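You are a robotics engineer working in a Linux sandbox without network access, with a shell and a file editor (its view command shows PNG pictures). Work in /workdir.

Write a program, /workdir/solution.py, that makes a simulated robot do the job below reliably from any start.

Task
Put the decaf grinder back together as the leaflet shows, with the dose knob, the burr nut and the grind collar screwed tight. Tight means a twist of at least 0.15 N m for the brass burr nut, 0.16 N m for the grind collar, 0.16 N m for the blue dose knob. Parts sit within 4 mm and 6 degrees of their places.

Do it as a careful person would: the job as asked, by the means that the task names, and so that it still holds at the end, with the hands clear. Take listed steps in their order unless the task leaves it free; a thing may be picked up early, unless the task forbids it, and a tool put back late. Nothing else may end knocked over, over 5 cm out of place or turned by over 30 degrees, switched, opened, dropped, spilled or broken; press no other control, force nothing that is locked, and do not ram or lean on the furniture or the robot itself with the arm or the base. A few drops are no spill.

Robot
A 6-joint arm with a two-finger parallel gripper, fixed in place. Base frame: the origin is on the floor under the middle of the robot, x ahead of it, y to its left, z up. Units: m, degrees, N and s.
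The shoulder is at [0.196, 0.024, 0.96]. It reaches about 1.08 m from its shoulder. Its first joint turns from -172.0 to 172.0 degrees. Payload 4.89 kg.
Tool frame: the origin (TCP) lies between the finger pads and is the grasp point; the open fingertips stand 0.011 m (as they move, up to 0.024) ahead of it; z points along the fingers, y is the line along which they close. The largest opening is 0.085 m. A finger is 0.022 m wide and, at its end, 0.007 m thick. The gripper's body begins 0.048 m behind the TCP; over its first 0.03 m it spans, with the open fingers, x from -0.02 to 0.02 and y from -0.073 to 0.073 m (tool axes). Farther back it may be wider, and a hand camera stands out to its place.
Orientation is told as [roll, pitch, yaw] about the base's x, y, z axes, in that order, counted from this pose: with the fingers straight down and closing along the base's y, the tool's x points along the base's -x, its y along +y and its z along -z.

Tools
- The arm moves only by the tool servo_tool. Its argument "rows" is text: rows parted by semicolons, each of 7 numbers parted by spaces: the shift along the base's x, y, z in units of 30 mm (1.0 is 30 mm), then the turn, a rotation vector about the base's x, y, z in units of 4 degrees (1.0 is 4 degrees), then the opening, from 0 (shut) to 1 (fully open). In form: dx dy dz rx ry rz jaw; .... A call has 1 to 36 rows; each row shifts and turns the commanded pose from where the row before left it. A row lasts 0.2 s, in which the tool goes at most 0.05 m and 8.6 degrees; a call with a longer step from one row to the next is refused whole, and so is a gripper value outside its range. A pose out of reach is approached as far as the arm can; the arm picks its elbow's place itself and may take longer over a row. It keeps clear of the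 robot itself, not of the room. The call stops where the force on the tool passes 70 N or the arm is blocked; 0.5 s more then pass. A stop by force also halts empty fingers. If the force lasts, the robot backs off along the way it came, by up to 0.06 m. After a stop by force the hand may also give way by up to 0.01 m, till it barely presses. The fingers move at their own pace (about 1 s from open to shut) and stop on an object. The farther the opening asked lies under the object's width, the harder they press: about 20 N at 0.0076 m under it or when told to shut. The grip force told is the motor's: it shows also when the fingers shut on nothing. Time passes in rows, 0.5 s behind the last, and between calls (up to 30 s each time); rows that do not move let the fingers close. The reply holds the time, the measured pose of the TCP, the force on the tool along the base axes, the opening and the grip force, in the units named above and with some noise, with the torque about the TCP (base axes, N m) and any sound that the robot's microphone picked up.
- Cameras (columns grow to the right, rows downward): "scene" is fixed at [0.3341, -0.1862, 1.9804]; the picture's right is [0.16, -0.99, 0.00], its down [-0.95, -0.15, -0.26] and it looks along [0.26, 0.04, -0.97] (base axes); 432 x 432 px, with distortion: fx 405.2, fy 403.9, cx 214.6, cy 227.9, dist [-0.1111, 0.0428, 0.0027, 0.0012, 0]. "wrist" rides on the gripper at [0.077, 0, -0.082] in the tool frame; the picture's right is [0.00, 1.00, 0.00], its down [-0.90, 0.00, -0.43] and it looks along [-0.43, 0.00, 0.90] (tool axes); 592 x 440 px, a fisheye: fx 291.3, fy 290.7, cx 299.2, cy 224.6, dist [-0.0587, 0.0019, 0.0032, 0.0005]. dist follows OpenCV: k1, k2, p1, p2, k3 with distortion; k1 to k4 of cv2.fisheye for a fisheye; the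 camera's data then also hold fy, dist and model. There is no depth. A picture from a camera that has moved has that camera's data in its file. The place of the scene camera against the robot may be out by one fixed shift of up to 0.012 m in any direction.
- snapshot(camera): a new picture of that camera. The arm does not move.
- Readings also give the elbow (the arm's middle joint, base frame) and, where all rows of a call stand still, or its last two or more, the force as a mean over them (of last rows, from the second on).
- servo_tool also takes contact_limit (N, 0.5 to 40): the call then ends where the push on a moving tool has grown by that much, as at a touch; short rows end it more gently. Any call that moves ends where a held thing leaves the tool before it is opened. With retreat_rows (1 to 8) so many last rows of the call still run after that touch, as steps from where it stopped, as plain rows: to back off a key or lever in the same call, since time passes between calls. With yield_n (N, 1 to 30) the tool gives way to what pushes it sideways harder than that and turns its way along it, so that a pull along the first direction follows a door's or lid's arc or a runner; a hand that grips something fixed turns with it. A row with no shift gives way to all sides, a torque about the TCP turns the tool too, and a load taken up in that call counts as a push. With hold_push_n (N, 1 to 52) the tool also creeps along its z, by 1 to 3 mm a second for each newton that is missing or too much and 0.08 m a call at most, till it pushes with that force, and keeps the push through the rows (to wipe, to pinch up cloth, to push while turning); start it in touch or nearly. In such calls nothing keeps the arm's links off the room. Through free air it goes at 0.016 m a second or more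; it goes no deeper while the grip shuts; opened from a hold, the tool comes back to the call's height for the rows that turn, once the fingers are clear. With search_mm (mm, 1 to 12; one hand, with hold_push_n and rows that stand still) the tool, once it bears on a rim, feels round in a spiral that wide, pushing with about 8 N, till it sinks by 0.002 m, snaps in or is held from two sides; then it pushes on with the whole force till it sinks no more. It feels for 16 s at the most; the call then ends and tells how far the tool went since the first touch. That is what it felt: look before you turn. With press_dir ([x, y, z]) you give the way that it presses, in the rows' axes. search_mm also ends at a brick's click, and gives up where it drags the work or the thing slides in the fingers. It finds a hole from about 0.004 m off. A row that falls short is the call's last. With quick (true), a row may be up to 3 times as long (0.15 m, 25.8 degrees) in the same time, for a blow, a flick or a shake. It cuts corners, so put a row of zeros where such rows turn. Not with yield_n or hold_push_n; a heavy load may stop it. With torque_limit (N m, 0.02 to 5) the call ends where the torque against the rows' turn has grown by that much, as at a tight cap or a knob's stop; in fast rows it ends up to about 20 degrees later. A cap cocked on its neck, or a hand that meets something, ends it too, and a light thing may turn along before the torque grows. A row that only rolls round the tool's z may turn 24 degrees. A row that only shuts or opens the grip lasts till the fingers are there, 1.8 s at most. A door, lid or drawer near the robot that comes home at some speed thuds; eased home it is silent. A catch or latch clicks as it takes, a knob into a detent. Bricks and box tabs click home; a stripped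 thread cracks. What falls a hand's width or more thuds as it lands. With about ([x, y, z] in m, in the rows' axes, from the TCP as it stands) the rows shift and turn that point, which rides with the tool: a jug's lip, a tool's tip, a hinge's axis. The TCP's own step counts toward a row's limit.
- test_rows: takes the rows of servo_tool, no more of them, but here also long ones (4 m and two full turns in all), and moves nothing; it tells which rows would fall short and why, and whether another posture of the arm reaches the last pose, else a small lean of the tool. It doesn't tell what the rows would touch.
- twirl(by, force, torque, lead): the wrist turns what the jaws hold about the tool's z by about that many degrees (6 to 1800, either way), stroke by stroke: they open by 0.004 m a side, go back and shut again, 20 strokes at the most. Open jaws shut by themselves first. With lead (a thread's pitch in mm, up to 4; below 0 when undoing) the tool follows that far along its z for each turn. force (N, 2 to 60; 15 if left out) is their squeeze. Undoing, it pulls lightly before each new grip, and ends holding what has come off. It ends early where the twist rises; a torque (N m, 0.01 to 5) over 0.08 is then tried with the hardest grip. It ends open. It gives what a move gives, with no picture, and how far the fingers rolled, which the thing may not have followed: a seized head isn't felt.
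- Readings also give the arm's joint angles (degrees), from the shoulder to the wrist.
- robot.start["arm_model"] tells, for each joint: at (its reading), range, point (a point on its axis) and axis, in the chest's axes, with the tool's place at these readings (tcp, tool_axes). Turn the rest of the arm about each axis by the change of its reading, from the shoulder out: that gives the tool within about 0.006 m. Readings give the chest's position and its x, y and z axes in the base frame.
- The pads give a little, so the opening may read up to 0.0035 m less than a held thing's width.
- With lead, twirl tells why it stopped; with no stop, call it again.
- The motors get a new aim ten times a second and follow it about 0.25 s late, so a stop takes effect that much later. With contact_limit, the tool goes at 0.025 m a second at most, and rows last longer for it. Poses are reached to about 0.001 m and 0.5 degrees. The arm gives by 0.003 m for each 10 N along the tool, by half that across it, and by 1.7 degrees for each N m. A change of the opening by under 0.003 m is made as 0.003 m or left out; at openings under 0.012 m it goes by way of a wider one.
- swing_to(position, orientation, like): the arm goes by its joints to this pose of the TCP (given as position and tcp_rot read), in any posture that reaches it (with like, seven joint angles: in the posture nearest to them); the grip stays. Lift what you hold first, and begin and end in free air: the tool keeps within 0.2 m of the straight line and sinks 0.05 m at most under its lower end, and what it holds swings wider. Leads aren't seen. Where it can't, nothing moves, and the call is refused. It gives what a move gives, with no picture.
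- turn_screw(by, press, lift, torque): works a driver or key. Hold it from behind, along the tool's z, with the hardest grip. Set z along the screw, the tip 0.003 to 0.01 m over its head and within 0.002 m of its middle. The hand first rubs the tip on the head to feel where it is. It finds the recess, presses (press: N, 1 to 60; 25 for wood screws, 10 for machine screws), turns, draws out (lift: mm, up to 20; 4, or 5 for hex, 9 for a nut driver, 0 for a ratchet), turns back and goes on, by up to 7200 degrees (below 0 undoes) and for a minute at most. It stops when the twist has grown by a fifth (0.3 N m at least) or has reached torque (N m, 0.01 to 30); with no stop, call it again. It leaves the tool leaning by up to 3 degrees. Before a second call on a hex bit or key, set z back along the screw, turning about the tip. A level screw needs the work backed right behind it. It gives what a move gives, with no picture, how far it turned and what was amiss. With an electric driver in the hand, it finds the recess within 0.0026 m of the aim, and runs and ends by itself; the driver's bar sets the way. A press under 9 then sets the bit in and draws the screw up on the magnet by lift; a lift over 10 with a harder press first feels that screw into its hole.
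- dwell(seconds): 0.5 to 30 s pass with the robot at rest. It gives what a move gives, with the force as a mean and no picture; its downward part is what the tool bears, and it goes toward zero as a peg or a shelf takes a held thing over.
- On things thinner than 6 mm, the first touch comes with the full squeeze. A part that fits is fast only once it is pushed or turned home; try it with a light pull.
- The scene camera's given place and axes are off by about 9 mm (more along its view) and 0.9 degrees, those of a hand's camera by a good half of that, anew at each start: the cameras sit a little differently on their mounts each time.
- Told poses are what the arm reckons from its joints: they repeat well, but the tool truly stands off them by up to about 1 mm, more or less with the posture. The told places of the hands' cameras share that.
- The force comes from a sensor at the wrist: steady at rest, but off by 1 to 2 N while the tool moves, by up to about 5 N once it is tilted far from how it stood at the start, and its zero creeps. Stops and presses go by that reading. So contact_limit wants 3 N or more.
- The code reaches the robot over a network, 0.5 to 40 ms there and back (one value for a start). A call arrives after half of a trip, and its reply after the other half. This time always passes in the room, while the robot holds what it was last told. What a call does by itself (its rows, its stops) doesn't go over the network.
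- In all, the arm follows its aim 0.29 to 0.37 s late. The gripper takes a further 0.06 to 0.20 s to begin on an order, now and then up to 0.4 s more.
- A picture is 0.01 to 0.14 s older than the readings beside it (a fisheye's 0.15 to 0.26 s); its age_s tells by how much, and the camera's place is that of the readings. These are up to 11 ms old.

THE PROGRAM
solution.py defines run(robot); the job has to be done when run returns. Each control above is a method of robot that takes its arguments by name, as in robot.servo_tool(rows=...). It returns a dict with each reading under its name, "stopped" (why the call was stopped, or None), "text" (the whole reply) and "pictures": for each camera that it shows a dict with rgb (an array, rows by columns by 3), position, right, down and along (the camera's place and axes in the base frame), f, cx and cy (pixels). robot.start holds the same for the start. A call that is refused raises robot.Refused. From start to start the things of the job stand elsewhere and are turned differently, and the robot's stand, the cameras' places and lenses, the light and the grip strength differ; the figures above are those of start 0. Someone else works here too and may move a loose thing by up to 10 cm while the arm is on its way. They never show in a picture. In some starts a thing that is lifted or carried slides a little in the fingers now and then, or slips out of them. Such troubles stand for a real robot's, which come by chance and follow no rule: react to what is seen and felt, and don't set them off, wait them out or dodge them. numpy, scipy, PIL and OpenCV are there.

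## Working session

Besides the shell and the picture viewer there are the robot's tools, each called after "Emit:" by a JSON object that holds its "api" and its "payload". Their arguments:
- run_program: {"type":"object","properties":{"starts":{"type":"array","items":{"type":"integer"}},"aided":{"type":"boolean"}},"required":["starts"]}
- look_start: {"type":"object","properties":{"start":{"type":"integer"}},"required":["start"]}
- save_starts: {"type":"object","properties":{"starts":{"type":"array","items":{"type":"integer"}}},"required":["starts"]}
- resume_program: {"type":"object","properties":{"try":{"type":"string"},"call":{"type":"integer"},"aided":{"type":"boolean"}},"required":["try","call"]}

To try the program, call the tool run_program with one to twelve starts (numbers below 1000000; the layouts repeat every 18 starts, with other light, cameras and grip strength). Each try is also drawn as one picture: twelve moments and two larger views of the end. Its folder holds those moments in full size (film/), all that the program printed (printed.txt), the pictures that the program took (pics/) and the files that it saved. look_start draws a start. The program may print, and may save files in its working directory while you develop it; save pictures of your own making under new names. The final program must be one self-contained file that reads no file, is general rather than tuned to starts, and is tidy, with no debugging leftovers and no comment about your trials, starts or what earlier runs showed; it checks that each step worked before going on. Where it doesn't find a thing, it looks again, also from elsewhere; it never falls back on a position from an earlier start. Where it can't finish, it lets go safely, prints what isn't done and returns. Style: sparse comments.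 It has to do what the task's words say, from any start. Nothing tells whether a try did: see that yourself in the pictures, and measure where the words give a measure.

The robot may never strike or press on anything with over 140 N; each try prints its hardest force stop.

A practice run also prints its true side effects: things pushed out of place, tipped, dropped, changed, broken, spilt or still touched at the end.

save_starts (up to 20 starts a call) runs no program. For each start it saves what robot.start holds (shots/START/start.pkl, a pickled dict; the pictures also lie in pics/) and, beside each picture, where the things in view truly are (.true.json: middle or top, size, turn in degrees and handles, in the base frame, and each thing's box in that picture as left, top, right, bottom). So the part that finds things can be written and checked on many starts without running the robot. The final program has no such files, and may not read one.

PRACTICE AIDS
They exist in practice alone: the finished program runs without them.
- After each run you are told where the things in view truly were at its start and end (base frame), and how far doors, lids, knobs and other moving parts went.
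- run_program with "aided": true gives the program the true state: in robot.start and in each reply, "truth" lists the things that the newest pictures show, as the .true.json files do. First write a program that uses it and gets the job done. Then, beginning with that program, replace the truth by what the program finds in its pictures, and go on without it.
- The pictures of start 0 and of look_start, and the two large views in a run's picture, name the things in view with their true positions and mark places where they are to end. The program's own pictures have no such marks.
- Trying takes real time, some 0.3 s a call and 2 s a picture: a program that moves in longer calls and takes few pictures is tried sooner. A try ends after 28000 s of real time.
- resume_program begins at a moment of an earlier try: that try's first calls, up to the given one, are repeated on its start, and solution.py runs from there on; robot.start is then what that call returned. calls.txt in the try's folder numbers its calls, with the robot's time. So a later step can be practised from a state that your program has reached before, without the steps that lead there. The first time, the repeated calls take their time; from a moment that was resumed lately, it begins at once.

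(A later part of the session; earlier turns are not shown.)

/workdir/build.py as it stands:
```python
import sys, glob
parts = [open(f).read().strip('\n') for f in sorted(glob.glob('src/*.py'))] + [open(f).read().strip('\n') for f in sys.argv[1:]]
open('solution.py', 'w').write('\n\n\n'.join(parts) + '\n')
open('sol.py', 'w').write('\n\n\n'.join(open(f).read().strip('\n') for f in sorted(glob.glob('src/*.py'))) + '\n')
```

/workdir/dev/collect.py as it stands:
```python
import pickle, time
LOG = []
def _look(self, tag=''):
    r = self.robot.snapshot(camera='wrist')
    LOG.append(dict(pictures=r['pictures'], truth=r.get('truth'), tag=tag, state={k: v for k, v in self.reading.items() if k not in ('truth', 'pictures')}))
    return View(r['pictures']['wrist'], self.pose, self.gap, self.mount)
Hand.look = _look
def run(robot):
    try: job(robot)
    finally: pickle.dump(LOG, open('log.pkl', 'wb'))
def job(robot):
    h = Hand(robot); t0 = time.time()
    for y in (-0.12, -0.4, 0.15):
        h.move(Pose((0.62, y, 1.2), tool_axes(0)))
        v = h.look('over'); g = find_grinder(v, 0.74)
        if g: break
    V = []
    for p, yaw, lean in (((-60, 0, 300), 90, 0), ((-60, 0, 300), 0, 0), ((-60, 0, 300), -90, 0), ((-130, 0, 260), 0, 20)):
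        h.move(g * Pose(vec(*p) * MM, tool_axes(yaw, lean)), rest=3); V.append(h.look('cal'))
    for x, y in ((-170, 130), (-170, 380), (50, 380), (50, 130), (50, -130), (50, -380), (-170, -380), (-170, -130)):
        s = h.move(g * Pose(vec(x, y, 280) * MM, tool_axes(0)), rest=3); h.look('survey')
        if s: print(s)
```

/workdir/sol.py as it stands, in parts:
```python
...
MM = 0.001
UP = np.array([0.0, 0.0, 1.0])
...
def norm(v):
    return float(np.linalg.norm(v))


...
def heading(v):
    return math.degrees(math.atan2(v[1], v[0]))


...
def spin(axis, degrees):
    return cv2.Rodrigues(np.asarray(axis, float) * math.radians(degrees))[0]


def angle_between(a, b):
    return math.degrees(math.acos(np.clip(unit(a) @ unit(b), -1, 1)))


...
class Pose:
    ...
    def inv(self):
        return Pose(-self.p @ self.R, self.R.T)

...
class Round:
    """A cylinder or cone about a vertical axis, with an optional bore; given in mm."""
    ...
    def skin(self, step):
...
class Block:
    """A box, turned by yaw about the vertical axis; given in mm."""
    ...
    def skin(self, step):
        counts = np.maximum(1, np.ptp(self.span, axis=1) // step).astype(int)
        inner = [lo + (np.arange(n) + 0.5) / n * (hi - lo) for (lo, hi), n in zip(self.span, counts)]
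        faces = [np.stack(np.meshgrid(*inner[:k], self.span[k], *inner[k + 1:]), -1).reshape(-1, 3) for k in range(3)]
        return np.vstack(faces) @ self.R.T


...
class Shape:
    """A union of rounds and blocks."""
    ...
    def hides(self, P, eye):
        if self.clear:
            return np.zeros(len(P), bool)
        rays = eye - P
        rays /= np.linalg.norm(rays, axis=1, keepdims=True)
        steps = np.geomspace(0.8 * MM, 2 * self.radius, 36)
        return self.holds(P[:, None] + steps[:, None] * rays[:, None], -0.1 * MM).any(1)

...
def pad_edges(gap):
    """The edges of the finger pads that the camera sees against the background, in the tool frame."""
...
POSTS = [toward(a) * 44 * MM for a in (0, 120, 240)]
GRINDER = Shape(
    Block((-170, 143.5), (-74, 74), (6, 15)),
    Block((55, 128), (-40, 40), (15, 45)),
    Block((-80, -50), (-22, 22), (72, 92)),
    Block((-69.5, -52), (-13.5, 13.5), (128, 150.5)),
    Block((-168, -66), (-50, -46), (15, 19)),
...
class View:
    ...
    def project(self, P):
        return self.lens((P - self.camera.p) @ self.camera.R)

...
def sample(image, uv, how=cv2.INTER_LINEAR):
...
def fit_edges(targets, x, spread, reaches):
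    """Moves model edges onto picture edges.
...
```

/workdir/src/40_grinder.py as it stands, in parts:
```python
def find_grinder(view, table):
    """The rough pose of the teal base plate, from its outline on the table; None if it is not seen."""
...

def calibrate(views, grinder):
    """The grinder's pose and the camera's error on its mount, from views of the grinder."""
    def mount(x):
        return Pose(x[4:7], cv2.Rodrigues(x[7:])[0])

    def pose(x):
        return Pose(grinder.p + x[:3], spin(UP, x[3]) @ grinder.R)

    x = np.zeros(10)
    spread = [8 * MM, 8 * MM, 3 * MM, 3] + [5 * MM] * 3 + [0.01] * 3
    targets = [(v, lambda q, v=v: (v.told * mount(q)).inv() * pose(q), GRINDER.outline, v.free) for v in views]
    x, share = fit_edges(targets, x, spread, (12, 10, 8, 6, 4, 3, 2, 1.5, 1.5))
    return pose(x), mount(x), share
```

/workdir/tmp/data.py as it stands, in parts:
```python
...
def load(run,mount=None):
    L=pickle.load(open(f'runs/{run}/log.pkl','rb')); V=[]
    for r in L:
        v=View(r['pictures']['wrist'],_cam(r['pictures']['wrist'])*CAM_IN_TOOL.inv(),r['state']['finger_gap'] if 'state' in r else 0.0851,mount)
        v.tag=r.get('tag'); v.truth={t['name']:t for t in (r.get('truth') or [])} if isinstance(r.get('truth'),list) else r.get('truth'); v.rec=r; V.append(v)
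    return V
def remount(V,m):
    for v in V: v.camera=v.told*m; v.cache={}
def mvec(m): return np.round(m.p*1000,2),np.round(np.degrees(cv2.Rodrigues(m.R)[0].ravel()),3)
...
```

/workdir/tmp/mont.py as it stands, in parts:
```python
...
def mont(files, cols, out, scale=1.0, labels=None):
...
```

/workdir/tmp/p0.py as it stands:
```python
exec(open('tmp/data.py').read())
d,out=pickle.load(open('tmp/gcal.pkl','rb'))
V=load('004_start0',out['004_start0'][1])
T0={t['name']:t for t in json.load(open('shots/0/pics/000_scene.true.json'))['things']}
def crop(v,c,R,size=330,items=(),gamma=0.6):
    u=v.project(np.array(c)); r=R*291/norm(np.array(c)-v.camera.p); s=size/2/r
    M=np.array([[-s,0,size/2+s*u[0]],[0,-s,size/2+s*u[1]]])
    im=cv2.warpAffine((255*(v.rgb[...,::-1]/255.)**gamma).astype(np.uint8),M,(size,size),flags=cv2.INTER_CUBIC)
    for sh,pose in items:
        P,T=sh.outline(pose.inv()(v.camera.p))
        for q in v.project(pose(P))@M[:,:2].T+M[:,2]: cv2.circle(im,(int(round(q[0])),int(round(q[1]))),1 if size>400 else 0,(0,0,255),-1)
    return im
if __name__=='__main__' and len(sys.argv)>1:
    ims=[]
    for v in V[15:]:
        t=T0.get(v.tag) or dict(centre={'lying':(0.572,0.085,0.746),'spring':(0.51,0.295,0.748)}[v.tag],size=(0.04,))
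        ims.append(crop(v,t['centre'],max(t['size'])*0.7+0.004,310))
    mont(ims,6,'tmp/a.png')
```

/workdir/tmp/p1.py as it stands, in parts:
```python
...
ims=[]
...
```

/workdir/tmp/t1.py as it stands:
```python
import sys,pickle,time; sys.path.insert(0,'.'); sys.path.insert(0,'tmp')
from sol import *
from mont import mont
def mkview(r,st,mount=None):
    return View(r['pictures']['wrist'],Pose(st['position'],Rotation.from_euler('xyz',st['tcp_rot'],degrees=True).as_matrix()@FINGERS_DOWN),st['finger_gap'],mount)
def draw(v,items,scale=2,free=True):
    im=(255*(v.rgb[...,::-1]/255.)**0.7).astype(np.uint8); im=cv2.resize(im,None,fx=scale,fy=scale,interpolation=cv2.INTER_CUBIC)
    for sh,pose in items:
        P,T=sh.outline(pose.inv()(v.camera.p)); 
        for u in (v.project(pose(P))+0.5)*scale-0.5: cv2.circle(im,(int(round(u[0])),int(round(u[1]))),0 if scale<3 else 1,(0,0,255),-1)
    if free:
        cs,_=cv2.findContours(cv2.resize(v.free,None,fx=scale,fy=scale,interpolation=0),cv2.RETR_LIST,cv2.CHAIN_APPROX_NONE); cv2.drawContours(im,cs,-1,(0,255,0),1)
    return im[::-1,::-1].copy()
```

Emit:
{"api": "run_program", "payload": {"starts": [0,2,3,4,5,7,8,9], "aided": true}}

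```text
start 0: the program ran to its end; ended at 41 s after 28 calls; force stops 0; side effects: none; picture: runs/008_start0/film.png
truly, at the start (base frame, m): grounds pan middle [0.502, -0.411, 0.753], turned -2.0 degrees; dosing star middle [0.613, -0.283, 0.753], turned -106.0 degrees; green sweeper middle [0.493, -0.237, 0.748], turned 130.0 degrees; clear doser ring middle [0.617, -0.423, 0.771], turned -84.0 degrees; silver doser lid middle [0.519, -0.56, 0.755], turned -52.0 degrees; lower burr middle [0.658, 0.08, 0.753], turned -67.0 degrees; upper burr carrier middle [0.778, 0.064, 0.767], turned 78.0 degrees; red stop pin middle [0.47, 0.085, 0.763], turned -45.0 degrees; bean hopper middle [0.856, -0.269, 0.79], turned 113.0 degrees; finger guard middle [0.673, -0.526, 0.77], turned 46.0 degrees; black hopper lid middle [0.823, -0.445, 0.755], turned -113.0 degrees; blue dose knob middle [0.6, 0.29, 0.747], turned -34.0 degrees; brass burr nut middle [0.708, 0.332, 0.747], turned -49.0 degrees; grind collar middle [0.744, 0.222, 0.769], turned -24.0 degrees
truly, at the end (base frame, m): grounds pan middle [0.502, -0.411, 0.753], turned -2.0 degrees; dosing star middle [0.613, -0.283, 0.753], turned -106.0 degrees; green sweeper middle [0.493, -0.237, 0.748], turned 130.0 degrees; clear doser ring middle [0.617, -0.423, 0.771], turned -84.0 degrees; silver doser lid middle [0.519, -0.56, 0.755], turned -52.0 degrees; lower burr middle [0.658, 0.08, 0.753], turned -67.0 degrees; small spring middle [0.577, 0.085, 0.746], turned 107.0 degrees; small spring middle [0.515, 0.294, 0.748], turned 17.0 degrees; small spring middle [0.497, -0.157, 0.748], turned -98.0 degrees; upper burr carrier middle [0.778, 0.064, 0.767], turned 78.0 degrees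; red stop pin middle [0.47, 0.085, 0.763], turned -45.0 degrees; bean hopper middle [0.856, -0.269, 0.79], turned 113.0 degrees; finger guard middle [0.673, -0.526, 0.77], turned 46.0 degrees; black hopper lid middle [0.823, -0.445, 0.755], turned -113.0 degrees; blue dose knob middle [0.6, 0.29, 0.747], turned -34.0 degrees; brass burr nut middle [0.708, 0.332, 0.747], turned -49.0 degrees

start 2: the program ran to its end; ended at 37 s after 26 calls; force stops 0; side effects: none; picture: runs/008_start2/film.png
truly, at the start (base frame, m): grounds pan middle [0.611, -0.289, 0.753], turned -86.0 degrees; dosing star middle [0.751, -0.147, 0.753], turned -86.0 degrees; green sweeper middle [0.628, -0.43, 0.748], turned -22.0 degrees; clear doser ring middle [0.759, -0.264, 0.771], turned -75.0 degrees; silver doser lid middle [0.764, -0.411, 0.755], turned -115.0 degrees; lower burr middle [0.75, 0.166, 0.753], turned 129.0 degrees; small spring middle [0.645, 0.187, 0.756], turned -15.0 degrees; small spring middle [0.838, 0.407, 0.748], turned -66.0 degrees; small spring middle [0.6, -0.031, 0.748], turned 141.0 degrees; upper burr carrier middle [0.877, 0.173, 0.767], turned -58.0 degrees; red stop pin middle [0.568, 0.111, 0.763], turned -9.0 degrees; bean hopper middle [0.927, -0.186, 0.795], turned -75.0 degrees; finger guard middle [0.596, -0.115, 0.77], turned 160.0 degrees; black hopper lid middle [0.946, -0.404, 0.755], turned -66.0 degrees; blue dose knob middle [0.588, 0.067, 0.747], turned 120.0 degrees; brass burr nut middle [0.693, 0.454, 0.747], turned -118.0 degrees
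truly, at the end (base frame, m): grounds pan middle [0.611, -0.289, 0.753], turned -86.0 degrees; dosing star middle [0.751, -0.147, 0.753], turned -86.0 degrees; green sweeper middle [0.628, -0.43, 0.748], turned -22.0 degrees; clear doser ring middle [0.759, -0.264, 0.771], turned -75.0 degrees; silver doser lid middle [0.764, -0.411, 0.755], turned -115.0 degrees; lower burr middle [0.75, 0.166, 0.753], turned 129.0 degrees; small spring middle [0.645, 0.187, 0.756], turned -15.0 degrees; small spring middle [0.838, 0.407, 0.748], turned -66.0 degrees; small spring middle [0.6, -0.031, 0.748], turned 141.0 degrees; upper burr carrier middle [0.877, 0.173, 0.767], turned -58.0 degrees; red stop pin middle [0.568, 0.111, 0.763], turned -9.0 degrees; bean hopper middle [0.927, -0.186, 0.795], turned -75.0 degrees; finger guard middle [0.596, -0.115, 0.77], turned 160.0 degrees; black hopper lid middle [0.946, -0.404, 0.755], turned -66.0 degrees; blue dose knob middle [0.588, 0.067, 0.747], turned 120.0 degrees; brass burr nut middle [0.693, 0.454, 0.747], turned -118.0 degrees

start 3: the program ran to its end; ended at 39 s after 26 calls; force stops 0; side effects: none; picture: runs/008_start3/film.png
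truly, at the start (base frame, m): grounds pan middle [0.587, -0.339, 0.753], turned 0.0 degrees; dosing star middle [0.645, -0.21, 0.753], turned -84.0 degrees; green sweeper middle [0.571, -0.215, 0.748], turned -99.0 degrees; clear doser ring middle [0.815, -0.538, 0.771], turned -104.0 degrees; silver doser lid middle [0.59, -0.487, 0.755], turned 155.0 degrees; lower burr middle [0.517, -0.038, 0.753], turned 22.0 degrees; upper burr carrier middle [0.848, 0.111, 0.767], turned -73.0 degrees; red stop pin middle [0.549, 0.175, 0.763], turned -114.0 degrees; bean hopper middle [0.814, -0.231, 0.795], turned -86.0 degrees; finger guard middle [0.713, -0.379, 0.77], turned 146.0 degrees; black hopper lid middle [0.946, -0.362, 0.755], turned 89.0 degrees; blue dose knob middle [0.537, 0.309, 0.747], turned -68.0 degrees; brass burr nut middle [0.724, 0.143, 0.747], turned 21.0 degrees; grind collar middle [0.823, 0.249, 0.769], turned -96.0 degrees; decaf grinder body middle [0.757, -0.052, 0.845], turned -90.0 degrees
truly, at the end (base frame, m): grounds pan middle [0.587, -0.339, 0.753], turned 0.0 degrees; dosing star middle [0.645, -0.21, 0.753], turned -84.0 degrees; green sweeper middle [0.571, -0.215, 0.748], turned -99.0 degrees; clear doser ring middle [0.815, -0.538, 0.771], turned -104.0 degrees; silver doser lid middle [0.59, -0.487, 0.755], turned 155.0 degrees; lower burr middle [0.517, -0.038, 0.753], turned 22.0 degrees; small spring middle [0.583, 0.173, 0.756], turned 16.0 degrees; small spring middle [0.728, 0.211, 0.748], turned -77.0 degrees; small spring middle [0.764, 0.083, 0.748], turned -28.0 degrees; upper burr carrier middle [0.848, 0.111, 0.767], turned -73.0 degrees; red stop pin middle [0.549, 0.175, 0.763], turned -114.0 degrees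; bean hopper middle [0.814, -0.231, 0.795], turned -86.0 degrees; finger guard middle [0.713, -0.379, 0.77], turned 146.0 degrees; black hopper lid middle [0.946, -0.362, 0.755], turned 89.0 degrees; blue dose knob middle [0.537, 0.309, 0.747], turned -68.0 degrees; brass burr nut middle [0.724, 0.143, 0.747], turned 21.0 degrees

start 4: the program ran to its end; ended at 39 s after 26 calls; force stops 0; side effects: none; picture: runs/008_start4/film.png
truly, at the start (base frame, m): grounds pan middle [0.599, -0.353, 0.753], turned -4.0 degrees; dosing star middle [0.742, -0.197, 0.753], turned -84.0 degrees; green sweeper middle [0.594, -0.125, 0.748], turned 111.0 degrees; clear doser ring middle [0.722, -0.316, 0.771], turned -88.0 degrees; silver doser lid middle [0.706, -0.528, 0.755], turned -171.0 degrees; lower burr middle [0.753, 0.116, 0.753], turned -161.0 degrees; upper burr carrier middle [0.88, 0.127, 0.767], turned -63.0 degrees; red stop pin middle [0.686, 0.137, 0.763], turned -96.0 degrees; bean hopper middle [0.957, -0.501, 0.79], turned -1.0 degrees; finger guard middle [0.72, -0.419, 0.77], turned 127.0 degrees; black hopper lid middle [0.904, -0.368, 0.755], turned -91.0 degrees; blue dose knob middle [0.591, 0.222, 0.747], turned 172.0 degrees; brass burr nut middle [0.7, 0.336, 0.747], turned -27.0 degrees; grind collar middle [0.851, 0.312, 0.769], turned 138.0 degrees
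truly, at the end (base frame, m): grounds pan middle [0.599, -0.353, 0.753], turned -4.0 degrees; dosing star middle [0.742, -0.197, 0.753], turned -84.0 degrees; green sweeper middle [0.594, -0.125, 0.748], turned 111.0 degrees; clear doser ring middle [0.722, -0.316, 0.771], turned -88.0 degrees; silver doser lid middle [0.706, -0.528, 0.755], turned -171.0 degrees; lower burr middle [0.753, 0.116, 0.753], turned -161.0 degrees; small spring middle [0.606, 0.029, 0.756], turned 115.0 degrees; small spring middle [0.56, 0.126, 0.756], turned -127.0 degrees; small spring middle [0.559, 0.028, 0.756], turned 85.0 degrees; upper burr carrier middle [0.88, 0.127, 0.767], turned -63.0 degrees; red stop pin middle [0.686, 0.137, 0.763], turned -96.0 degrees; bean hopper middle [0.957, -0.501, 0.79], turned -1.0 degrees; finger guard middle [0.72, -0.419, 0.77], turned 127.0 degrees; black hopper lid middle [0.904, -0.368, 0.755], turned -91.0 degrees; blue dose knob middle [0.591, 0.222, 0.747], turned 172.0 degrees; brass burr nut middle [0.7, 0.336, 0.747], turned -27.0 degrees

start 5: the program ran to its end; ended at 38 s after 26 calls; force stops 0; side effects: none; picture: runs/008_start5/film.png
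truly, at the start (base frame, m): grounds pan middle [0.517, -0.409, 0.753], turned 11.0 degrees; dosing star middle [0.678, -0.276, 0.753], turned -40.0 degrees; green sweeper middle [0.547, -0.298, 0.748], turned -140.0 degrees; clear doser ring middle [0.644, -0.415, 0.771], turned -86.0 degrees; silver doser lid middle [0.623, -0.584, 0.755], turned -56.0 degrees; lower burr middle [0.685, 0.066, 0.753], turned 136.0 degrees; upper burr carrier middle [0.807, 0.055, 0.767], turned -82.0 degrees; red stop pin middle [0.469, -0.157, 0.763], turned 38.0 degrees; bean hopper middle [0.853, -0.27, 0.795], turned -108.0 degrees; finger guard middle [0.776, -0.618, 0.77], turned -170.0 degrees; black hopper lid middle [0.793, -0.418, 0.755], turned -94.0 degrees; blue dose knob middle [0.577, 0.223, 0.747], turned 65.0 degrees; brass burr nut middle [0.501, 0.237, 0.747], turned -64.0 degrees; grind collar middle [0.777, 0.212, 0.769], turned -91.0 degrees; decaf grinder body middle [0.707, -0.102, 0.845], turned -90.0 degrees; peg board middle [0.539, 0.099, 0.751], turned -75.0 degrees
truly, at the end (base frame, m): grounds pan middle [0.517, -0.409, 0.753], turned 11.0 degrees; dosing star middle [0.678, -0.276, 0.753], turned -40.0 degrees; green sweeper middle [0.547, -0.298, 0.748], turned -140.0 degrees; clear doser ring middle [0.644, -0.415, 0.771], turned -86.0 degrees; silver doser lid middle [0.623, -0.584, 0.755], turned -56.0 degrees; lower burr middle [0.685, 0.066, 0.753], turned 136.0 degrees; small spring middle [0.498, -0.028, 0.748], turned -178.0 degrees; small spring middle [0.667, 0.261, 0.748], turned 173.0 degrees; small spring middle [0.518, 0.038, 0.748], turned -141.0 degrees; upper burr carrier middle [0.807, 0.055, 0.767], turned -82.0 degrees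; red stop pin middle [0.469, -0.157, 0.763], turned 38.0 degrees; bean hopper middle [0.853, -0.27, 0.795], turned -108.0 degrees; finger guard middle [0.776, -0.618, 0.77], turned -170.0 degrees; black hopper lid middle [0.793, -0.418, 0.755], turned -94.0 degrees; blue dose knob middle [0.577, 0.223, 0.747], turned 65.0 degrees; brass burr nut middle [0.501, 0.237, 0.747], turned -64.0 degrees

start 7: the program ran to its end; ended at 38 s after 26 calls; force stops 0; side effects: none; picture: runs/008_start7/film.png
truly, at the start (base frame, m): grounds pan middle [0.504, -0.186, 0.753], turned -14.0 degrees; dosing star middle [0.648, -0.126, 0.753], turned -101.0 degrees; green sweeper middle [0.489, -0.057, 0.748], turned 61.0 degrees; clear doser ring middle [0.642, -0.252, 0.771], turned -112.0 degrees; silver doser lid middle [0.569, -0.393, 0.755], turned -100.0 degrees; lower burr middle [0.681, 0.217, 0.753], turned -89.0 degrees; small spring middle [0.451, 0.05, 0.748], turned -29.0 degrees; upper burr carrier middle [0.797, 0.268, 0.767], turned -167.0 degrees; red stop pin middle [0.615, 0.342, 0.763], turned -159.0 degrees; bean hopper middle [0.835, -0.117, 0.795], turned -72.0 degrees; finger guard middle [0.858, -0.386, 0.77], turned -125.0 degrees; black hopper lid middle [0.78, -0.265, 0.755], turned -90.0 degrees; blue dose knob middle [0.479, 0.327, 0.747], turned 2.0 degrees; brass burr nut middle [0.474, 0.219, 0.747], turned -73.0 degrees; grind collar middle [0.722, 0.42, 0.769], turned 163.0 degrees; decaf grinder body middle [0.707, 0.048, 0.845], turned -90.0 degrees
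truly, at the end (base frame, m): grounds pan middle [0.504, -0.186, 0.753], turned -14.0 degrees; dosing star middle [0.648, -0.126, 0.753], turned -101.0 degrees; green sweeper middle [0.489, -0.057, 0.748], turned 61.0 degrees; clear doser ring middle [0.642, -0.252, 0.771], turned -112.0 degrees; silver doser lid middle [0.569, -0.393, 0.755], turned -100.0 degrees; lower burr middle [0.681, 0.217, 0.753], turned -89.0 degrees; small spring middle [0.467, 0.094, 0.748], turned 40.0 degrees; small spring middle [0.639, 0.285, 0.748], turned -19.0 degrees; small spring middle [0.451, 0.05, 0.748], turned -29.0 degrees; upper burr carrier middle [0.797, 0.268, 0.767], turned -167.0 degrees; red stop pin middle [0.615, 0.342, 0.763], turned -159.0 degrees; bean hopper middle [0.835, -0.117, 0.795], turned -72.0 degrees; finger guard middle [0.858, -0.386, 0.77], turned -125.0 degrees; black hopper lid middle [0.78, -0.265, 0.755], turned -90.0 degrees; blue dose knob middle [0.479, 0.327, 0.747], turned 2.0 degrees; brass burr nut middle [0.474, 0.219, 0.747], turned -73.0 degrees

start 8: the program ran to its end; ended at 38 s after 26 calls; force stops 0; side effects: none; picture: runs/008_start8/film.png
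truly, at the start (base frame, m): grounds pan middle [0.612, -0.306, 0.753], turned -3.0 degrees; dosing star middle [0.704, -0.153, 0.753], turned -67.0 degrees; green sweeper middle [0.59, -0.005, 0.748], turned 46.0 degrees; clear doser ring middle [0.787, -0.303, 0.771], turned -103.0 degrees; silver doser lid middle [0.65, -0.483, 0.755], turned 17.0 degrees; lower burr middle [0.747, 0.134, 0.753], turned -128.0 degrees; upper burr carrier middle [0.876, 0.173, 0.767], turned -65.0 degrees; red stop pin middle [0.647, 0.424, 0.763], turned -105.0 degrees; bean hopper middle [0.933, -0.17, 0.795], turned -115.0 degrees; finger guard middle [0.862, -0.535, 0.77], turned -47.0 degrees; black hopper lid middle [1.055, -0.386, 0.755], turned -104.0 degrees; blue dose knob middle [0.576, 0.062, 0.747], turned -43.0 degrees; brass burr nut middle [0.93, 0.297, 0.747], turned 3.0 degrees; grind collar middle [0.855, 0.424, 0.769], turned -173.0 degrees
truly, at the end (base frame, m): grounds pan middle [0.612, -0.306, 0.753], turned -3.0 degrees; dosing star middle [0.704, -0.153, 0.753], turned -67.0 degrees; green sweeper middle [0.59, -0.005, 0.748], turned 46.0 degrees; clear doser ring middle [0.787, -0.303, 0.771], turned -103.0 degrees; silver doser lid middle [0.65, -0.483, 0.755], turned 17.0 degrees; lower burr middle [0.747, 0.134, 0.753], turned -128.0 degrees; small spring middle [0.627, 0.306, 0.748], turned 161.0 degrees; small spring middle [0.727, 0.451, 0.748], turned 47.0 degrees; small spring middle [0.82, 0.306, 0.748], turned -177.0 degrees; upper burr carrier middle [0.876, 0.173, 0.767], turned -65.0 degrees; red stop pin middle [0.647, 0.424, 0.763], turned -105.0 degrees; bean hopper middle [0.933, -0.17, 0.795], turned -115.0 degrees; finger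 guard middle [0.862, -0.535, 0.77], turned -47.0 degrees; black hopper lid middle [1.055, -0.386, 0.755], turned -104.0 degrees; blue dose knob middle [0.576, 0.062, 0.747], turned -43.0 degrees; brass burr nut middle [0.93, 0.297, 0.747], turned 3.0 degrees

start 9: the program ran to its end; ended at 35 s after 26 calls; force stops 0; side effects: none; picture: runs/008_start9/film.png
truly, at the start (base frame, m): grounds pan middle [0.674, -0.337, 0.753], turned 10.0 degrees; dosing star middle [0.773, -0.196, 0.753], turned -129.0 degrees; green sweeper middle [0.69, -0.195, 0.748], turned -88.0 degrees; clear doser ring middle [0.856, -0.346, 0.771], turned -91.0 degrees; silver doser lid middle [0.719, -0.519, 0.755], turned -165.0 degrees; lower burr middle [0.679, 0.379, 0.753], turned 6.0 degrees; small spring middle [0.637, 0.222, 0.748], turned -117.0 degrees; upper burr carrier middle [0.899, 0.137, 0.767], turned 150.0 degrees; red stop pin middle [0.861, 0.222, 0.763], turned 96.0 degrees; bean hopper middle [0.95, -0.221, 0.795], turned -86.0 degrees; finger guard middle [0.854, -0.491, 0.77], turned 45.0 degrees; black hopper lid middle [1.104, -0.228, 0.755], turned 108.0 degrees; blue dose knob middle [0.803, 0.219, 0.747], turned -66.0 degrees; brass burr nut middle [0.659, -0.007, 0.747], turned 136.0 degrees; grind collar middle [0.892, 0.362, 0.769], turned -17.0 degrees
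truly, at the end (base frame, m): grounds pan middle [0.674, -0.337, 0.753], turned 10.0 degrees; dosing star middle [0.773, -0.196, 0.753], turned -129.0 degrees; green sweeper middle [0.69, -0.195, 0.748], turned -88.0 degrees; clear doser ring middle [0.856, -0.346, 0.771], turned -91.0 degrees; silver doser lid middle [0.719, -0.519, 0.755], turned -165.0 degrees; lower burr middle [0.679, 0.379, 0.753], turned 6.0 degrees; small spring middle [0.699, 0.268, 0.748], turned -135.0 degrees; small spring middle [0.615, -0.108, 0.748], turned 79.0 degrees; small spring middle [0.637, 0.222, 0.748], turned -117.0 degrees; upper burr carrier middle [0.899, 0.137, 0.767], turned 150.0 degrees; red stop pin middle [0.861, 0.222, 0.763], turned 96.0 degrees; bean hopper middle [0.95, -0.221, 0.795], turned -86.0 degrees; finger guard middle [0.854, -0.491, 0.77], turned 45.0 degrees; black hopper lid middle [1.104, -0.228, 0.755], turned 108.0 degrees; blue dose knob middle [0.803, 0.219, 0.747], turned -66.0 degrees; brass burr nut middle [0.659, -0.007, 0.747], turned 136.0 degrees
```

```bash
cd /workdir
python3 - <<'E'
s=open('src/40_grinder.py').read()
i=s.index('def calibrate')
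s=s[:i]+'''def calibrate(views, grinder):
    """The grinder's pose and the camera's error on its mount, from views of the grinder and the finger pads."""
    def mount(x):
        return Pose(x[4:7], cv2.Rodrigues(x[7:])[0])

    def pose(x):
        return Pose(grinder.p + x[:3], spin(UP, x[3]) @ grinder.R)

    targets = []
    for v in views:
        targets += [(v, lambda q, v=v: (v.told * mount(q)).inv() * pose(q), GRINDER.outline, v.free),
                    (v, lambda q, v=v: (v.told * mount(q)).inv() * v.tool, lambda eye, v=v: pad_edges(v.gap), None)]
    spread = [8 * MM, 8 * MM, 5 * MM, 3] + [6 * MM] * 3 + [0.01] * 3
    x, share = fit_edges(targets, np.zeros(10), spread, (16, 14, 12, 10, 8, 6, 4, 3, 2, 1.5, 1.5))
    return pose(x), mount(x), share
'''
open('src/40_grinder.py','w').write(s)
E
python3 build.py dev/collect.py; cat > tmp/s0.py <<'E'
exec(open('tmp/data.py').read())
import glob
out={}
for run in sorted(glob.glob('runs/00[78]_*')):
    run=run[5:]; V=load(run); n=[v.tag for v in V].count('over')
    g=find_grinder(V[n-1],0.74); U=[v for v in V if v.tag=='cal']
    g2,m,sh=calibrate(U,g); remount(V,m)
    g3,m3,sh3=calibrate(U+[V[n-1],V[n+7],V[n+8]],g)
    print(run,n,g2.p.round(4),round(g2.yaw,2),*mvec(m),round(sh,2),'|',g3.p.round(4),round(g3.yaw,2),*mvec(m3),round(sh3,2)); out[run]=(g3,m3)
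pickle.dump(out,open('tmp/cals.pkl','wb'))
E
python3 tmp/s0.py; cat > tmp/s1.py <<'E'
exec(open('tmp/data.py').read())
out=pickle.load(open('tmp/cals.pkl','rb')); ims=[]
for run,(g,m) in out.items():
    V=[v for v in load(run,m) if v.tag=='survey']
    y,x=np.meshgrid(np.arange(0.62,-0.62,-0.002),np.arange(0.36,-0.31,-0.002)); P=g(np.stack([x,y,0*x+0.005],-1)); best=np.zeros(x.shape); im=np.zeros(x.shape+(3,),np.uint8)
    for v in V:
        uv=v.project(P); d=v.camera.p-P; w=d[...,2]/np.linalg.norm(d,axis=2)*sample(v.free,uv,0); k=w>best; best[k]=w[k]; im[k]=sample(v.rgb,uv)[k]
    ims.append(im[...,::-1])
mont(ims,3,'tmp/a.png',1,list(out))
E
python3 tmp/s1.py
```

```text
007_start1 1 [ 0.5091 -0.5094  0.74  ] -44.87 [-1.55  0.9   6.82] [-0.049  0.575 -0.44 ] 0.71 | [ 0.509  -0.5096  0.7397] -45.08 [-1.14  0.95  6.8 ] [-0.012  0.434 -0.322] 0.71
007_start15 1 [ 6.196e-01 -1.000e-04  7.401e-01] 0.22 [ 0.1  -5.28 10.87] [-0.655 -0.231  0.075] 0.73 | [ 6.196e-01 -5.000e-04  7.400e-01] -0.04 [ 0.6  -5.24 10.88] [-0.633 -0.38   0.262] 0.72
007_start6 1 [ 0.67   -0.0492  0.7394] 0.15 [-1.21 -0.03 12.44] [-0.426  0.621  0.123] 0.68 | [ 0.6701 -0.0494  0.7392] -0.01 [-0.99 -0.03 12.43] [-0.418  0.558  0.218] 0.68
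008_start0 2 [ 0.7201 -0.0997  0.7396] 0.16 [ 0.76 -6.4  -2.72] [-0.7   -0.131 -0.397] 0.72 | [ 0.7203 -0.1     0.7393] -0.12 [ 1.21 -6.41 -2.69] [-0.686 -0.253 -0.211] 0.72
008_start2 1 [ 8.198e-01 -4.000e-04  7.395e-01] 0.22 [-1.87  4.38 -0.12] [-0.069  0.279  0.032] 0.7 | [ 8.199e-01 -7.000e-04  7.390e-01] 0.0 [-1.51  4.32 -0.04] [-0.073  0.183  0.203] 0.71
008_start3 1 [ 0.7698 -0.0499  0.7393] 0.04 [ 2.98 -1.44 -0.74] [-0.093  0.072  0.294] 0.68 | [ 0.77   -0.05    0.7388] -0.06 [ 3.15 -1.44 -0.73] [-0.086  0.027  0.359] 0.67
008_start4 1 [ 0.8205 -0.0494  0.7392] -0.1 [-4.2  0.8  2.6] [-0.172  0.044 -0.393] 0.69 | [ 0.8205 -0.0493  0.7391] 0.01 [-4.47  0.8   2.61] [-0.17   0.125 -0.51 ] 0.71
008_start5 1 [ 0.7199 -0.101   0.7395] 0.11 [-4.21 -2.61 -6.63] [-0.37   0.108 -0.102] 0.71 | [ 0.72   -0.1012  0.7392] -0.05 [-3.89 -2.71 -6.6 ] [-0.384  0.029  0.03 ] 0.72
008_start7 1 [0.719  0.0499 0.7389] 0.15 [-3.28 -2.05  6.6 ] [-0.092 -0.518 -0.033] 0.68 | [0.719  0.0495 0.739 ] -0.16 [-2.8  -2.17  6.66] [-0.125 -0.637  0.191] 0.7
008_start8 1 [ 8.201e-01 -2.000e-04  7.394e-01] 0.19 [ 2.9  -3.54 -1.59] [ 0.435  0.196 -0.197] 0.71 | [ 8.202e-01 -4.000e-04  7.391e-01] -0.06 [ 3.28 -3.56 -1.58] [0.43  0.115 0.003] 0.71
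008_start9 1 [ 0.8701 -0.0505  0.7394] 0.02 [-1.23 -3.55 -5.45] [-0.846  0.411 -0.281] 0.7 | [ 0.8702 -0.0505  0.7392] -0.02 [-1.2  -3.51 -5.45] [-0.821  0.414 -0.243] 0.71
```

View /workdir/tmp/a.png

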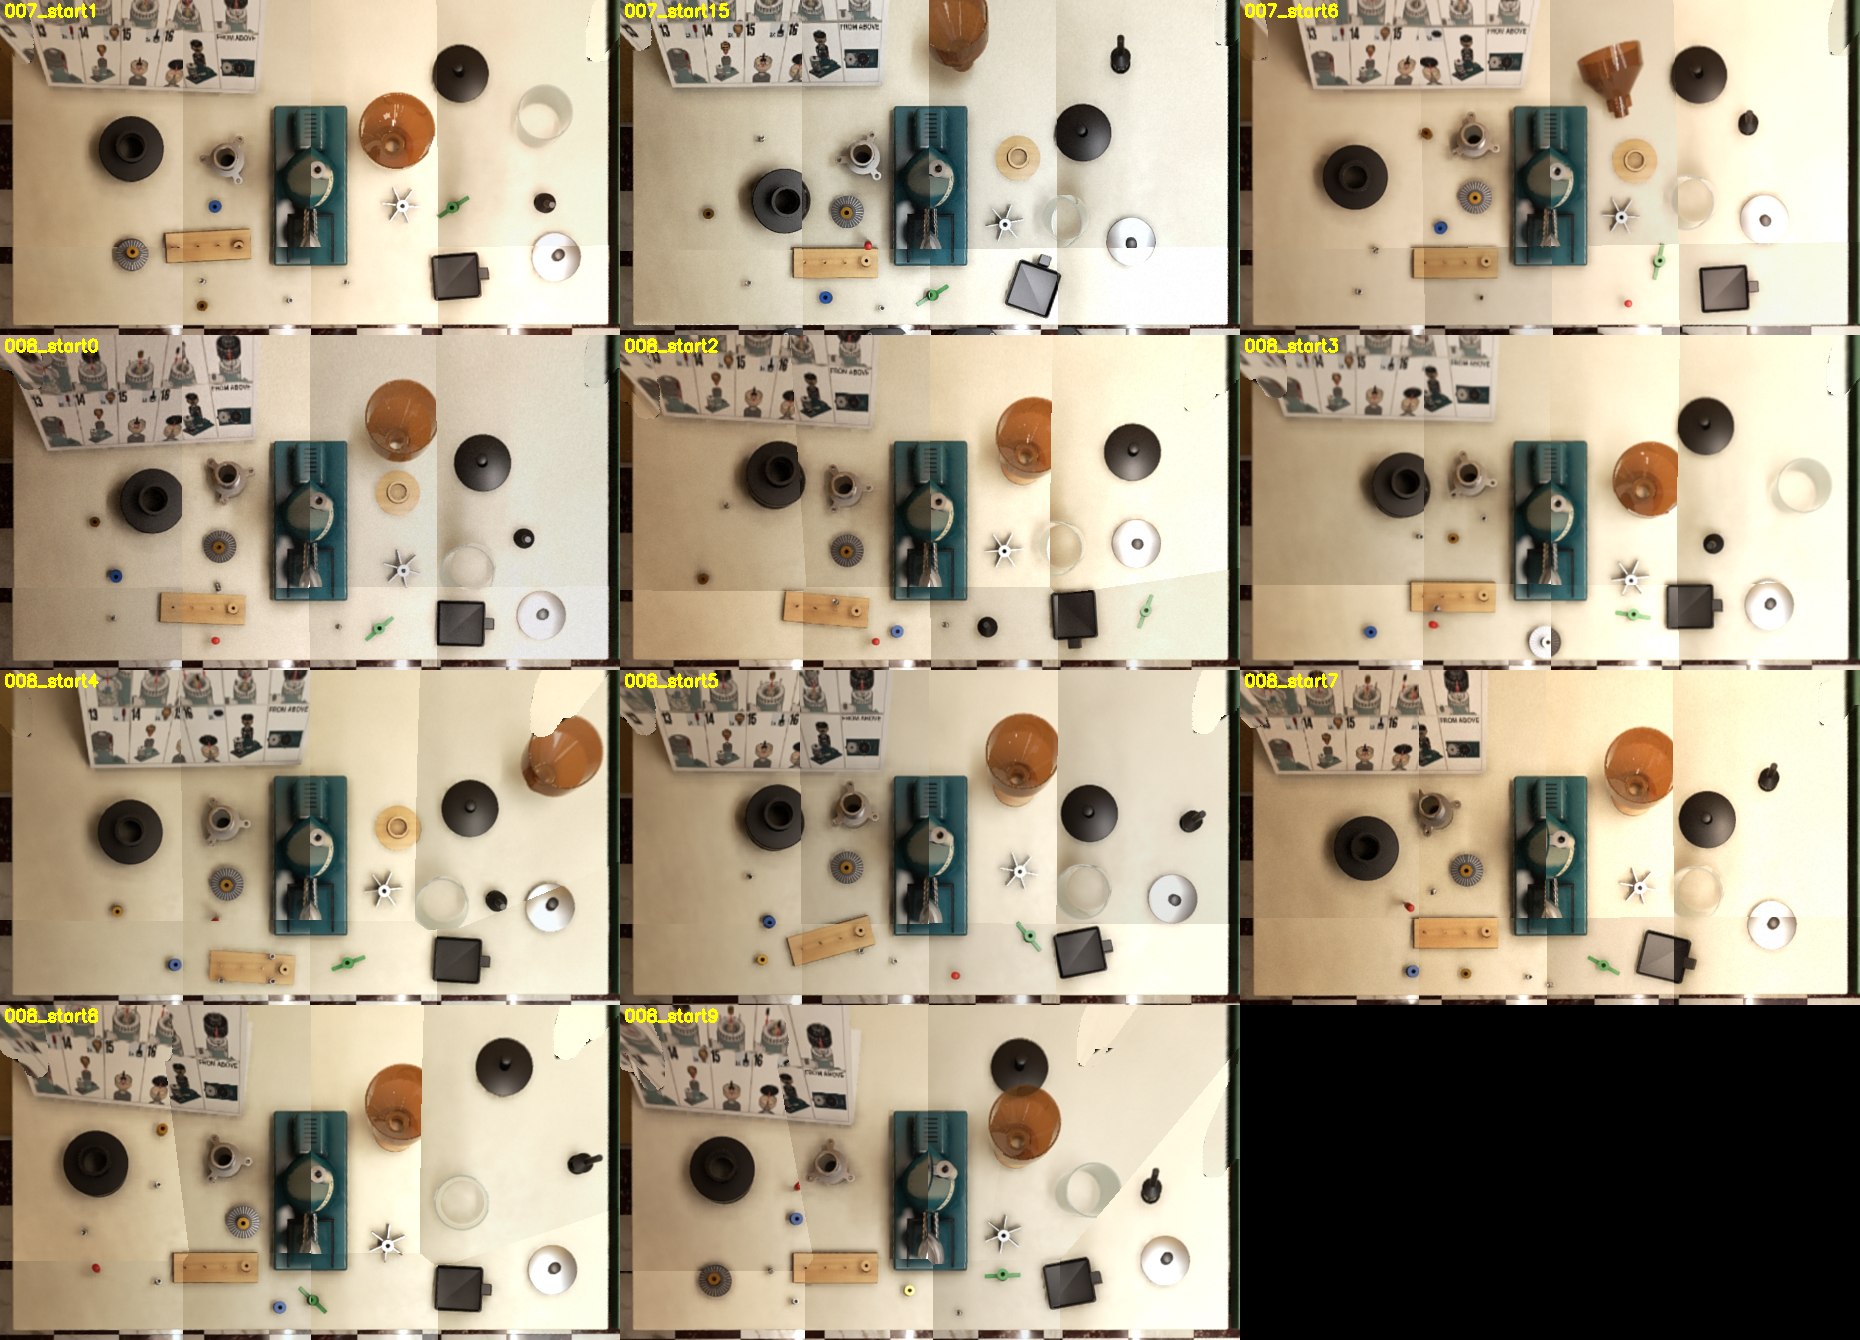

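```bash
cd /workdir; cat > src/25_parts.py <<'E'
def lid_shape(r, tone):
    return Shape(Round(0, 5.3, r - 6), Round(5.3, 8, r, tone=tone), Round(8, 10.5, r, top=10.2, tone=tone),
                 Round(10.5, 28.3, 10.2, tone='dark'), step=2)


SHAPES = {
    'pan': Shape(Block((-47.5, 47.5), (-44.5, 44.5), (0, 13.5), tone='dark'),
                 Block((-66, -47.5), (-10.5, 10.5), (0, 25), tone='dark')),
    'star': Shape(Round(0, 26, 10.9, bore=4), *[Block((9, 38), (-1.3, 1.3), (0, 12), a) for a in range(0, 360, 60)],
                  step=1.5),
    'sweeper': Shape(Round(0, 15.4, 10.9, bore=4.1, tone='green'),
                     *[Block((9, 36.2), (-4.3, 4.3), (0, 2.6), a, tone='green') for a in (0, 180)], step=1.5),
    'knob': Shape(Round(0, 12.5, 11.9, bore=4, tone='blue'), step=1),
    'ring': Shape(Round(0, 62, 46.8, bore=44.2), clear=True),
    'doser lid': lid_shape(49, None),
    'burr': Shape(Round(0, 11.6, 31.8), Round(11.6, 25.5, 10.9, bore=4, tone='brass'), step=1.5),
    'nut': Shape(Round(0, 12.5, 9.8, bore=4, tone='brass'), step=1),
    'spring': Shape(Round(0, 16, 5.2, tone='coil'), step=1),
    'carrier': Shape(Round(0, 25, 31.3, bore=14.8), Round(25, 53.7, 20.3, bore=14.8),
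                     *[Round(20, 25, 7.7, bore=3.4, at=p[:2] / MM) for p in POSTS],
                     *[Block((30, 39), (-5.4, 5.4), (20, 25), heading(p)) for p in POSTS], step=1.5),
    'collar': Shape(Round(0, 38, 58.7, bore=21.2, tone='dark'), Round(38, 57.8, 26.9, bore=21.2, tone='dark')),
    'pin': Shape(Round(0, 22.5, 2.9), Round(22.5, 44.5, 6.6, tone='red'), step=1),
    'hopper': Shape(Round(0, 12.5, 12.8, bore=10, tone='amber'), Round(12.5, 33.5, 22.4, bore=10, tone='amber'),
                    Round(33.5, 70.3, 22.4, top=54.7, wall=2.8, tone='amber'),
                    Round(70.3, 99.8, 54.7, wall=2.8, tone='amber')),
    'guard': Shape(Round(0, 18.8, 19.3, tone='dark'), Round(18.8, 29, 19.3, top=5.6, tone='dark'),
                   Round(29, 59.8, 5.6, tone='dark'), step=1.5),
    'hopper lid': lid_shape(56.7, 'dark'),
    'board': Shape(Block((-85, 85), (-30, 30), (0, 8), tone='wood'), Round(8, 22, 10, at=(60, 0), tone='wood'),
                   *[Round(8, 16, 1.7, at=(x, 0)) for x in (-60, -20, 20)], step=3),
    'stand': Shape(Round(0, 5, 45, tone='wood'), Round(5, 13, 19, bore=14, tone='wood'), step=3),
}
E
python3 build.py dev/collect.py; cat >> tmp/data.py <<'E'
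NAMES={'grounds pan':'pan','dosing star':'star','green sweeper':'sweeper','clear doser ring':'ring','silver doser lid':'doser lid','lower burr':'burr','small spring':'spring','upper burr carrier':'carrier','red stop pin':'pin','bean hopper':'hopper','finger guard':'guard','black hopper lid':'hopper lid','blue dose knob':'knob','brass burr nut':'nut','grind collar':'collar','peg board':'board','hopper stand':'stand'}
def true_poses(V):
    out=[]
    for v in V:
        for t in v.rec.get('truth') or []:
            n=NAMES.get(t['name'])
            if n is None: continue
            p=Pose((*t['centre'][:2],t['foot_top_z'][0]),spin(UP,t['yaw']+(90 if n in('pan','carrier') else 0)))*Pose(({'pan':9,'carrier':-10}.get(n,0)*MM,0,0))
            if not any(k==n and norm(q.p-p.p)<0.003 for k,q,_ in out): out.append((n,p,t))
    return out
E
cat > tmp/s2.py <<'E'
exec(open('tmp/data.py').read())
out=pickle.load(open('tmp/cals.pkl','rb')); C={}
for run,(g,m) in out.items():
    V=load(run,m); TP=true_poses(V)
    print(run,[(n,t['tilt']) for n,p,t in TP if t['tilt']>3],[n for n,_,_ in TP if n in('board','stand')],set(t['name'] for v in V for t in v.rec['truth'])-set(NAMES))
    for v in V:
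        if v.tag!='survey': continue
        y,x=np.meshgrid(np.arange(0.58,-0.58,-0.01),np.arange(0.14,-0.27,-0.01)); P=g(np.stack([x,y,0*x],-1)).reshape(-1,3); uv=v.project(P); ok=(sample(v.free,uv,0)>0)&(np.hypot(*(P-v.camera.p)[:,:2].T)<0.3)
        c=sample(v.soft,uv[ok]); white=np.percentile(c,70,axis=0); C.setdefault('table',[]).append(c/white); C.setdefault('white',[]).append(white[None])
        for n,p,t in TP:
            if t['tilt']>3 or angle_between(v.camera.p-p.p,UP)>42: continue
            S=SHAPES[n]; k=~S.hides(S.skin,p.inv()(v.camera.p)); uv=v.project(p(S.skin[k])); ok=sample(v.free,uv,0)>0
            for tone in set(S.tones[k]):
                q=ok&(S.tones[k]==tone); C.setdefault(n+':'+tone,[]).append(sample(v.soft,uv[q])/white)
np.set_printoptions(linewidth=200,precision=2,suppress=True)
for k,c in C.items():
    c=np.vstack(c); f=np.c_[c.max(1),np.log(c[:,0]/c[:,1]),np.log(c[:,2]/c[:,1])]; print(f'{k:18s}',*np.percentile(f,[5,25,50,75,95],axis=0).T)
E
python3 tmp/s2.py
```

```text
007_start1 [] [] set()
007_start15 [] [] {'wooden hopper stand'}
007_start6 [('hopper', 61)] [] {'wooden hopper stand', 'decaf grinder body'}
008_start0 [('spring', 90)] [] {'wooden hopper stand', 'decaf grinder body'}
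008_start2 [] [] {'decaf grinder body'}
008_start3 [] [] {'wooden hopper stand', 'decaf grinder body'}
008_start4 [] [] {'decaf grinder body'}
008_start5 [] [] {'wooden hopper stand', 'decaf grinder body'}
008_start7 [] [] set()
008_start8 [] [] {'wooden hopper stand', 'decaf grinder body'}
008_start9 [] [] {'decaf grinder body'}
table              [0.46 0.85 0.96 1.01 1.11] [-0.14 -0.01  0.    0.03  0.1 ] [-0.11 -0.03 -0.01  0.01  0.07]
white              [0.85 0.89 0.94 0.98 1.  ] [0.   0.02 0.03 0.05 0.06] [-0.11 -0.09 -0.07 -0.05 -0.03]
burr:              [0.46 0.61 0.69 0.85 1.22] [-0.05 -0.01  0.03  0.09  0.17] [-0.24 -0.09 -0.01  0.05  0.1 ]
burr:brass         [0.4  0.58 0.69 0.83 1.17] [-0.04  0.07  0.13  0.19  0.31] [-0.83 -0.45 -0.25 -0.12  0.07]
spring:coil        [0.67 0.77 0.84 0.91 1.02] [-0.02  0.    0.02  0.04  0.08] [-0.08 -0.03 -0.01  0.02  0.04]
carrier:           [0.43 0.67 0.78 0.89 1.22] [-0.05  0.    0.03  0.06  0.13] [-0.16 -0.05 -0.    0.04  0.09]
pin:               [0.71 0.77 0.82 0.87 0.94] [0.   0.03 0.05 0.1  0.21] [-0.21 -0.06 -0.03 -0.02  0.01]
pin:red            [0.7  0.78 0.86 0.92 0.99] [0.09 0.19 0.3  0.49 0.7 ] [-0.17 -0.09 -0.05 -0.02  0.02]
knob:blue          [0.59 0.7  0.81 0.9  1.05] [-0.34 -0.17 -0.09 -0.04  0.  ] [0.04 0.12 0.2  0.29 0.38]
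nut:brass          [0.62 0.69 0.75 0.85 1.08] [-0.02  0.08  0.12  0.17  0.27] [-0.7  -0.41 -0.23 -0.14  0.02]
collar:dark        [0.22 0.31 0.38 0.48 0.67] [0.   0.04 0.07 0.11 0.19] [-0.21 -0.11 -0.05 -0.01  0.05]
star:              [0.64 0.74 0.84 0.97 1.26] [-0.05 -0.    0.02  0.05  0.08] [-0.08 -0.05 -0.01  0.02  0.09]
hopper:amber       [0.56 0.69 0.76 0.86 1.21] [-0.03  0.07  0.13  0.19  0.26] [-0.31 -0.2  -0.12 -0.07  0.07]
pan:dark           [0.33 0.5  0.6  0.7  0.84] [-0.    0.01  0.04  0.06  0.11] [-0.1  -0.03 -0.    0.02  0.04]
sweeper:green      [0.58 0.72 0.81 0.91 1.01] [-0.31 -0.21 -0.13 -0.07 -0.03] [-0.32 -0.23 -0.14 -0.08 -0.03]
hopper lid:dark    [0.32 0.43 0.5  0.63 0.79] [0.   0.04 0.07 0.11 0.16] [-0.18 -0.1  -0.04 -0.    0.03]
ring:              [0.86 0.9  0.93 0.96 1.  ] [-0.02 -0.01  0.    0.01  0.04] [-0.04 -0.02 -0.01 -0.    0.01]
doser lid:         [0.78 0.87 0.96 1.04 1.1 ] [-0.03 -0.01  0.01  0.03  0.08] [-0.09 -0.01  0.02  0.04  0.06]
doser lid:dark     [0.47 0.59 0.68 0.77 0.88] [-0.01  0.01  0.02  0.05  0.09] [-0.04 -0.    0.02  0.03  0.05]
guard:dark         [0.35 0.45 0.53 0.64 0.83] [0.   0.03 0.06 0.09 0.14] [-0.16 -0.09 -0.05 -0.02  0.01]
```

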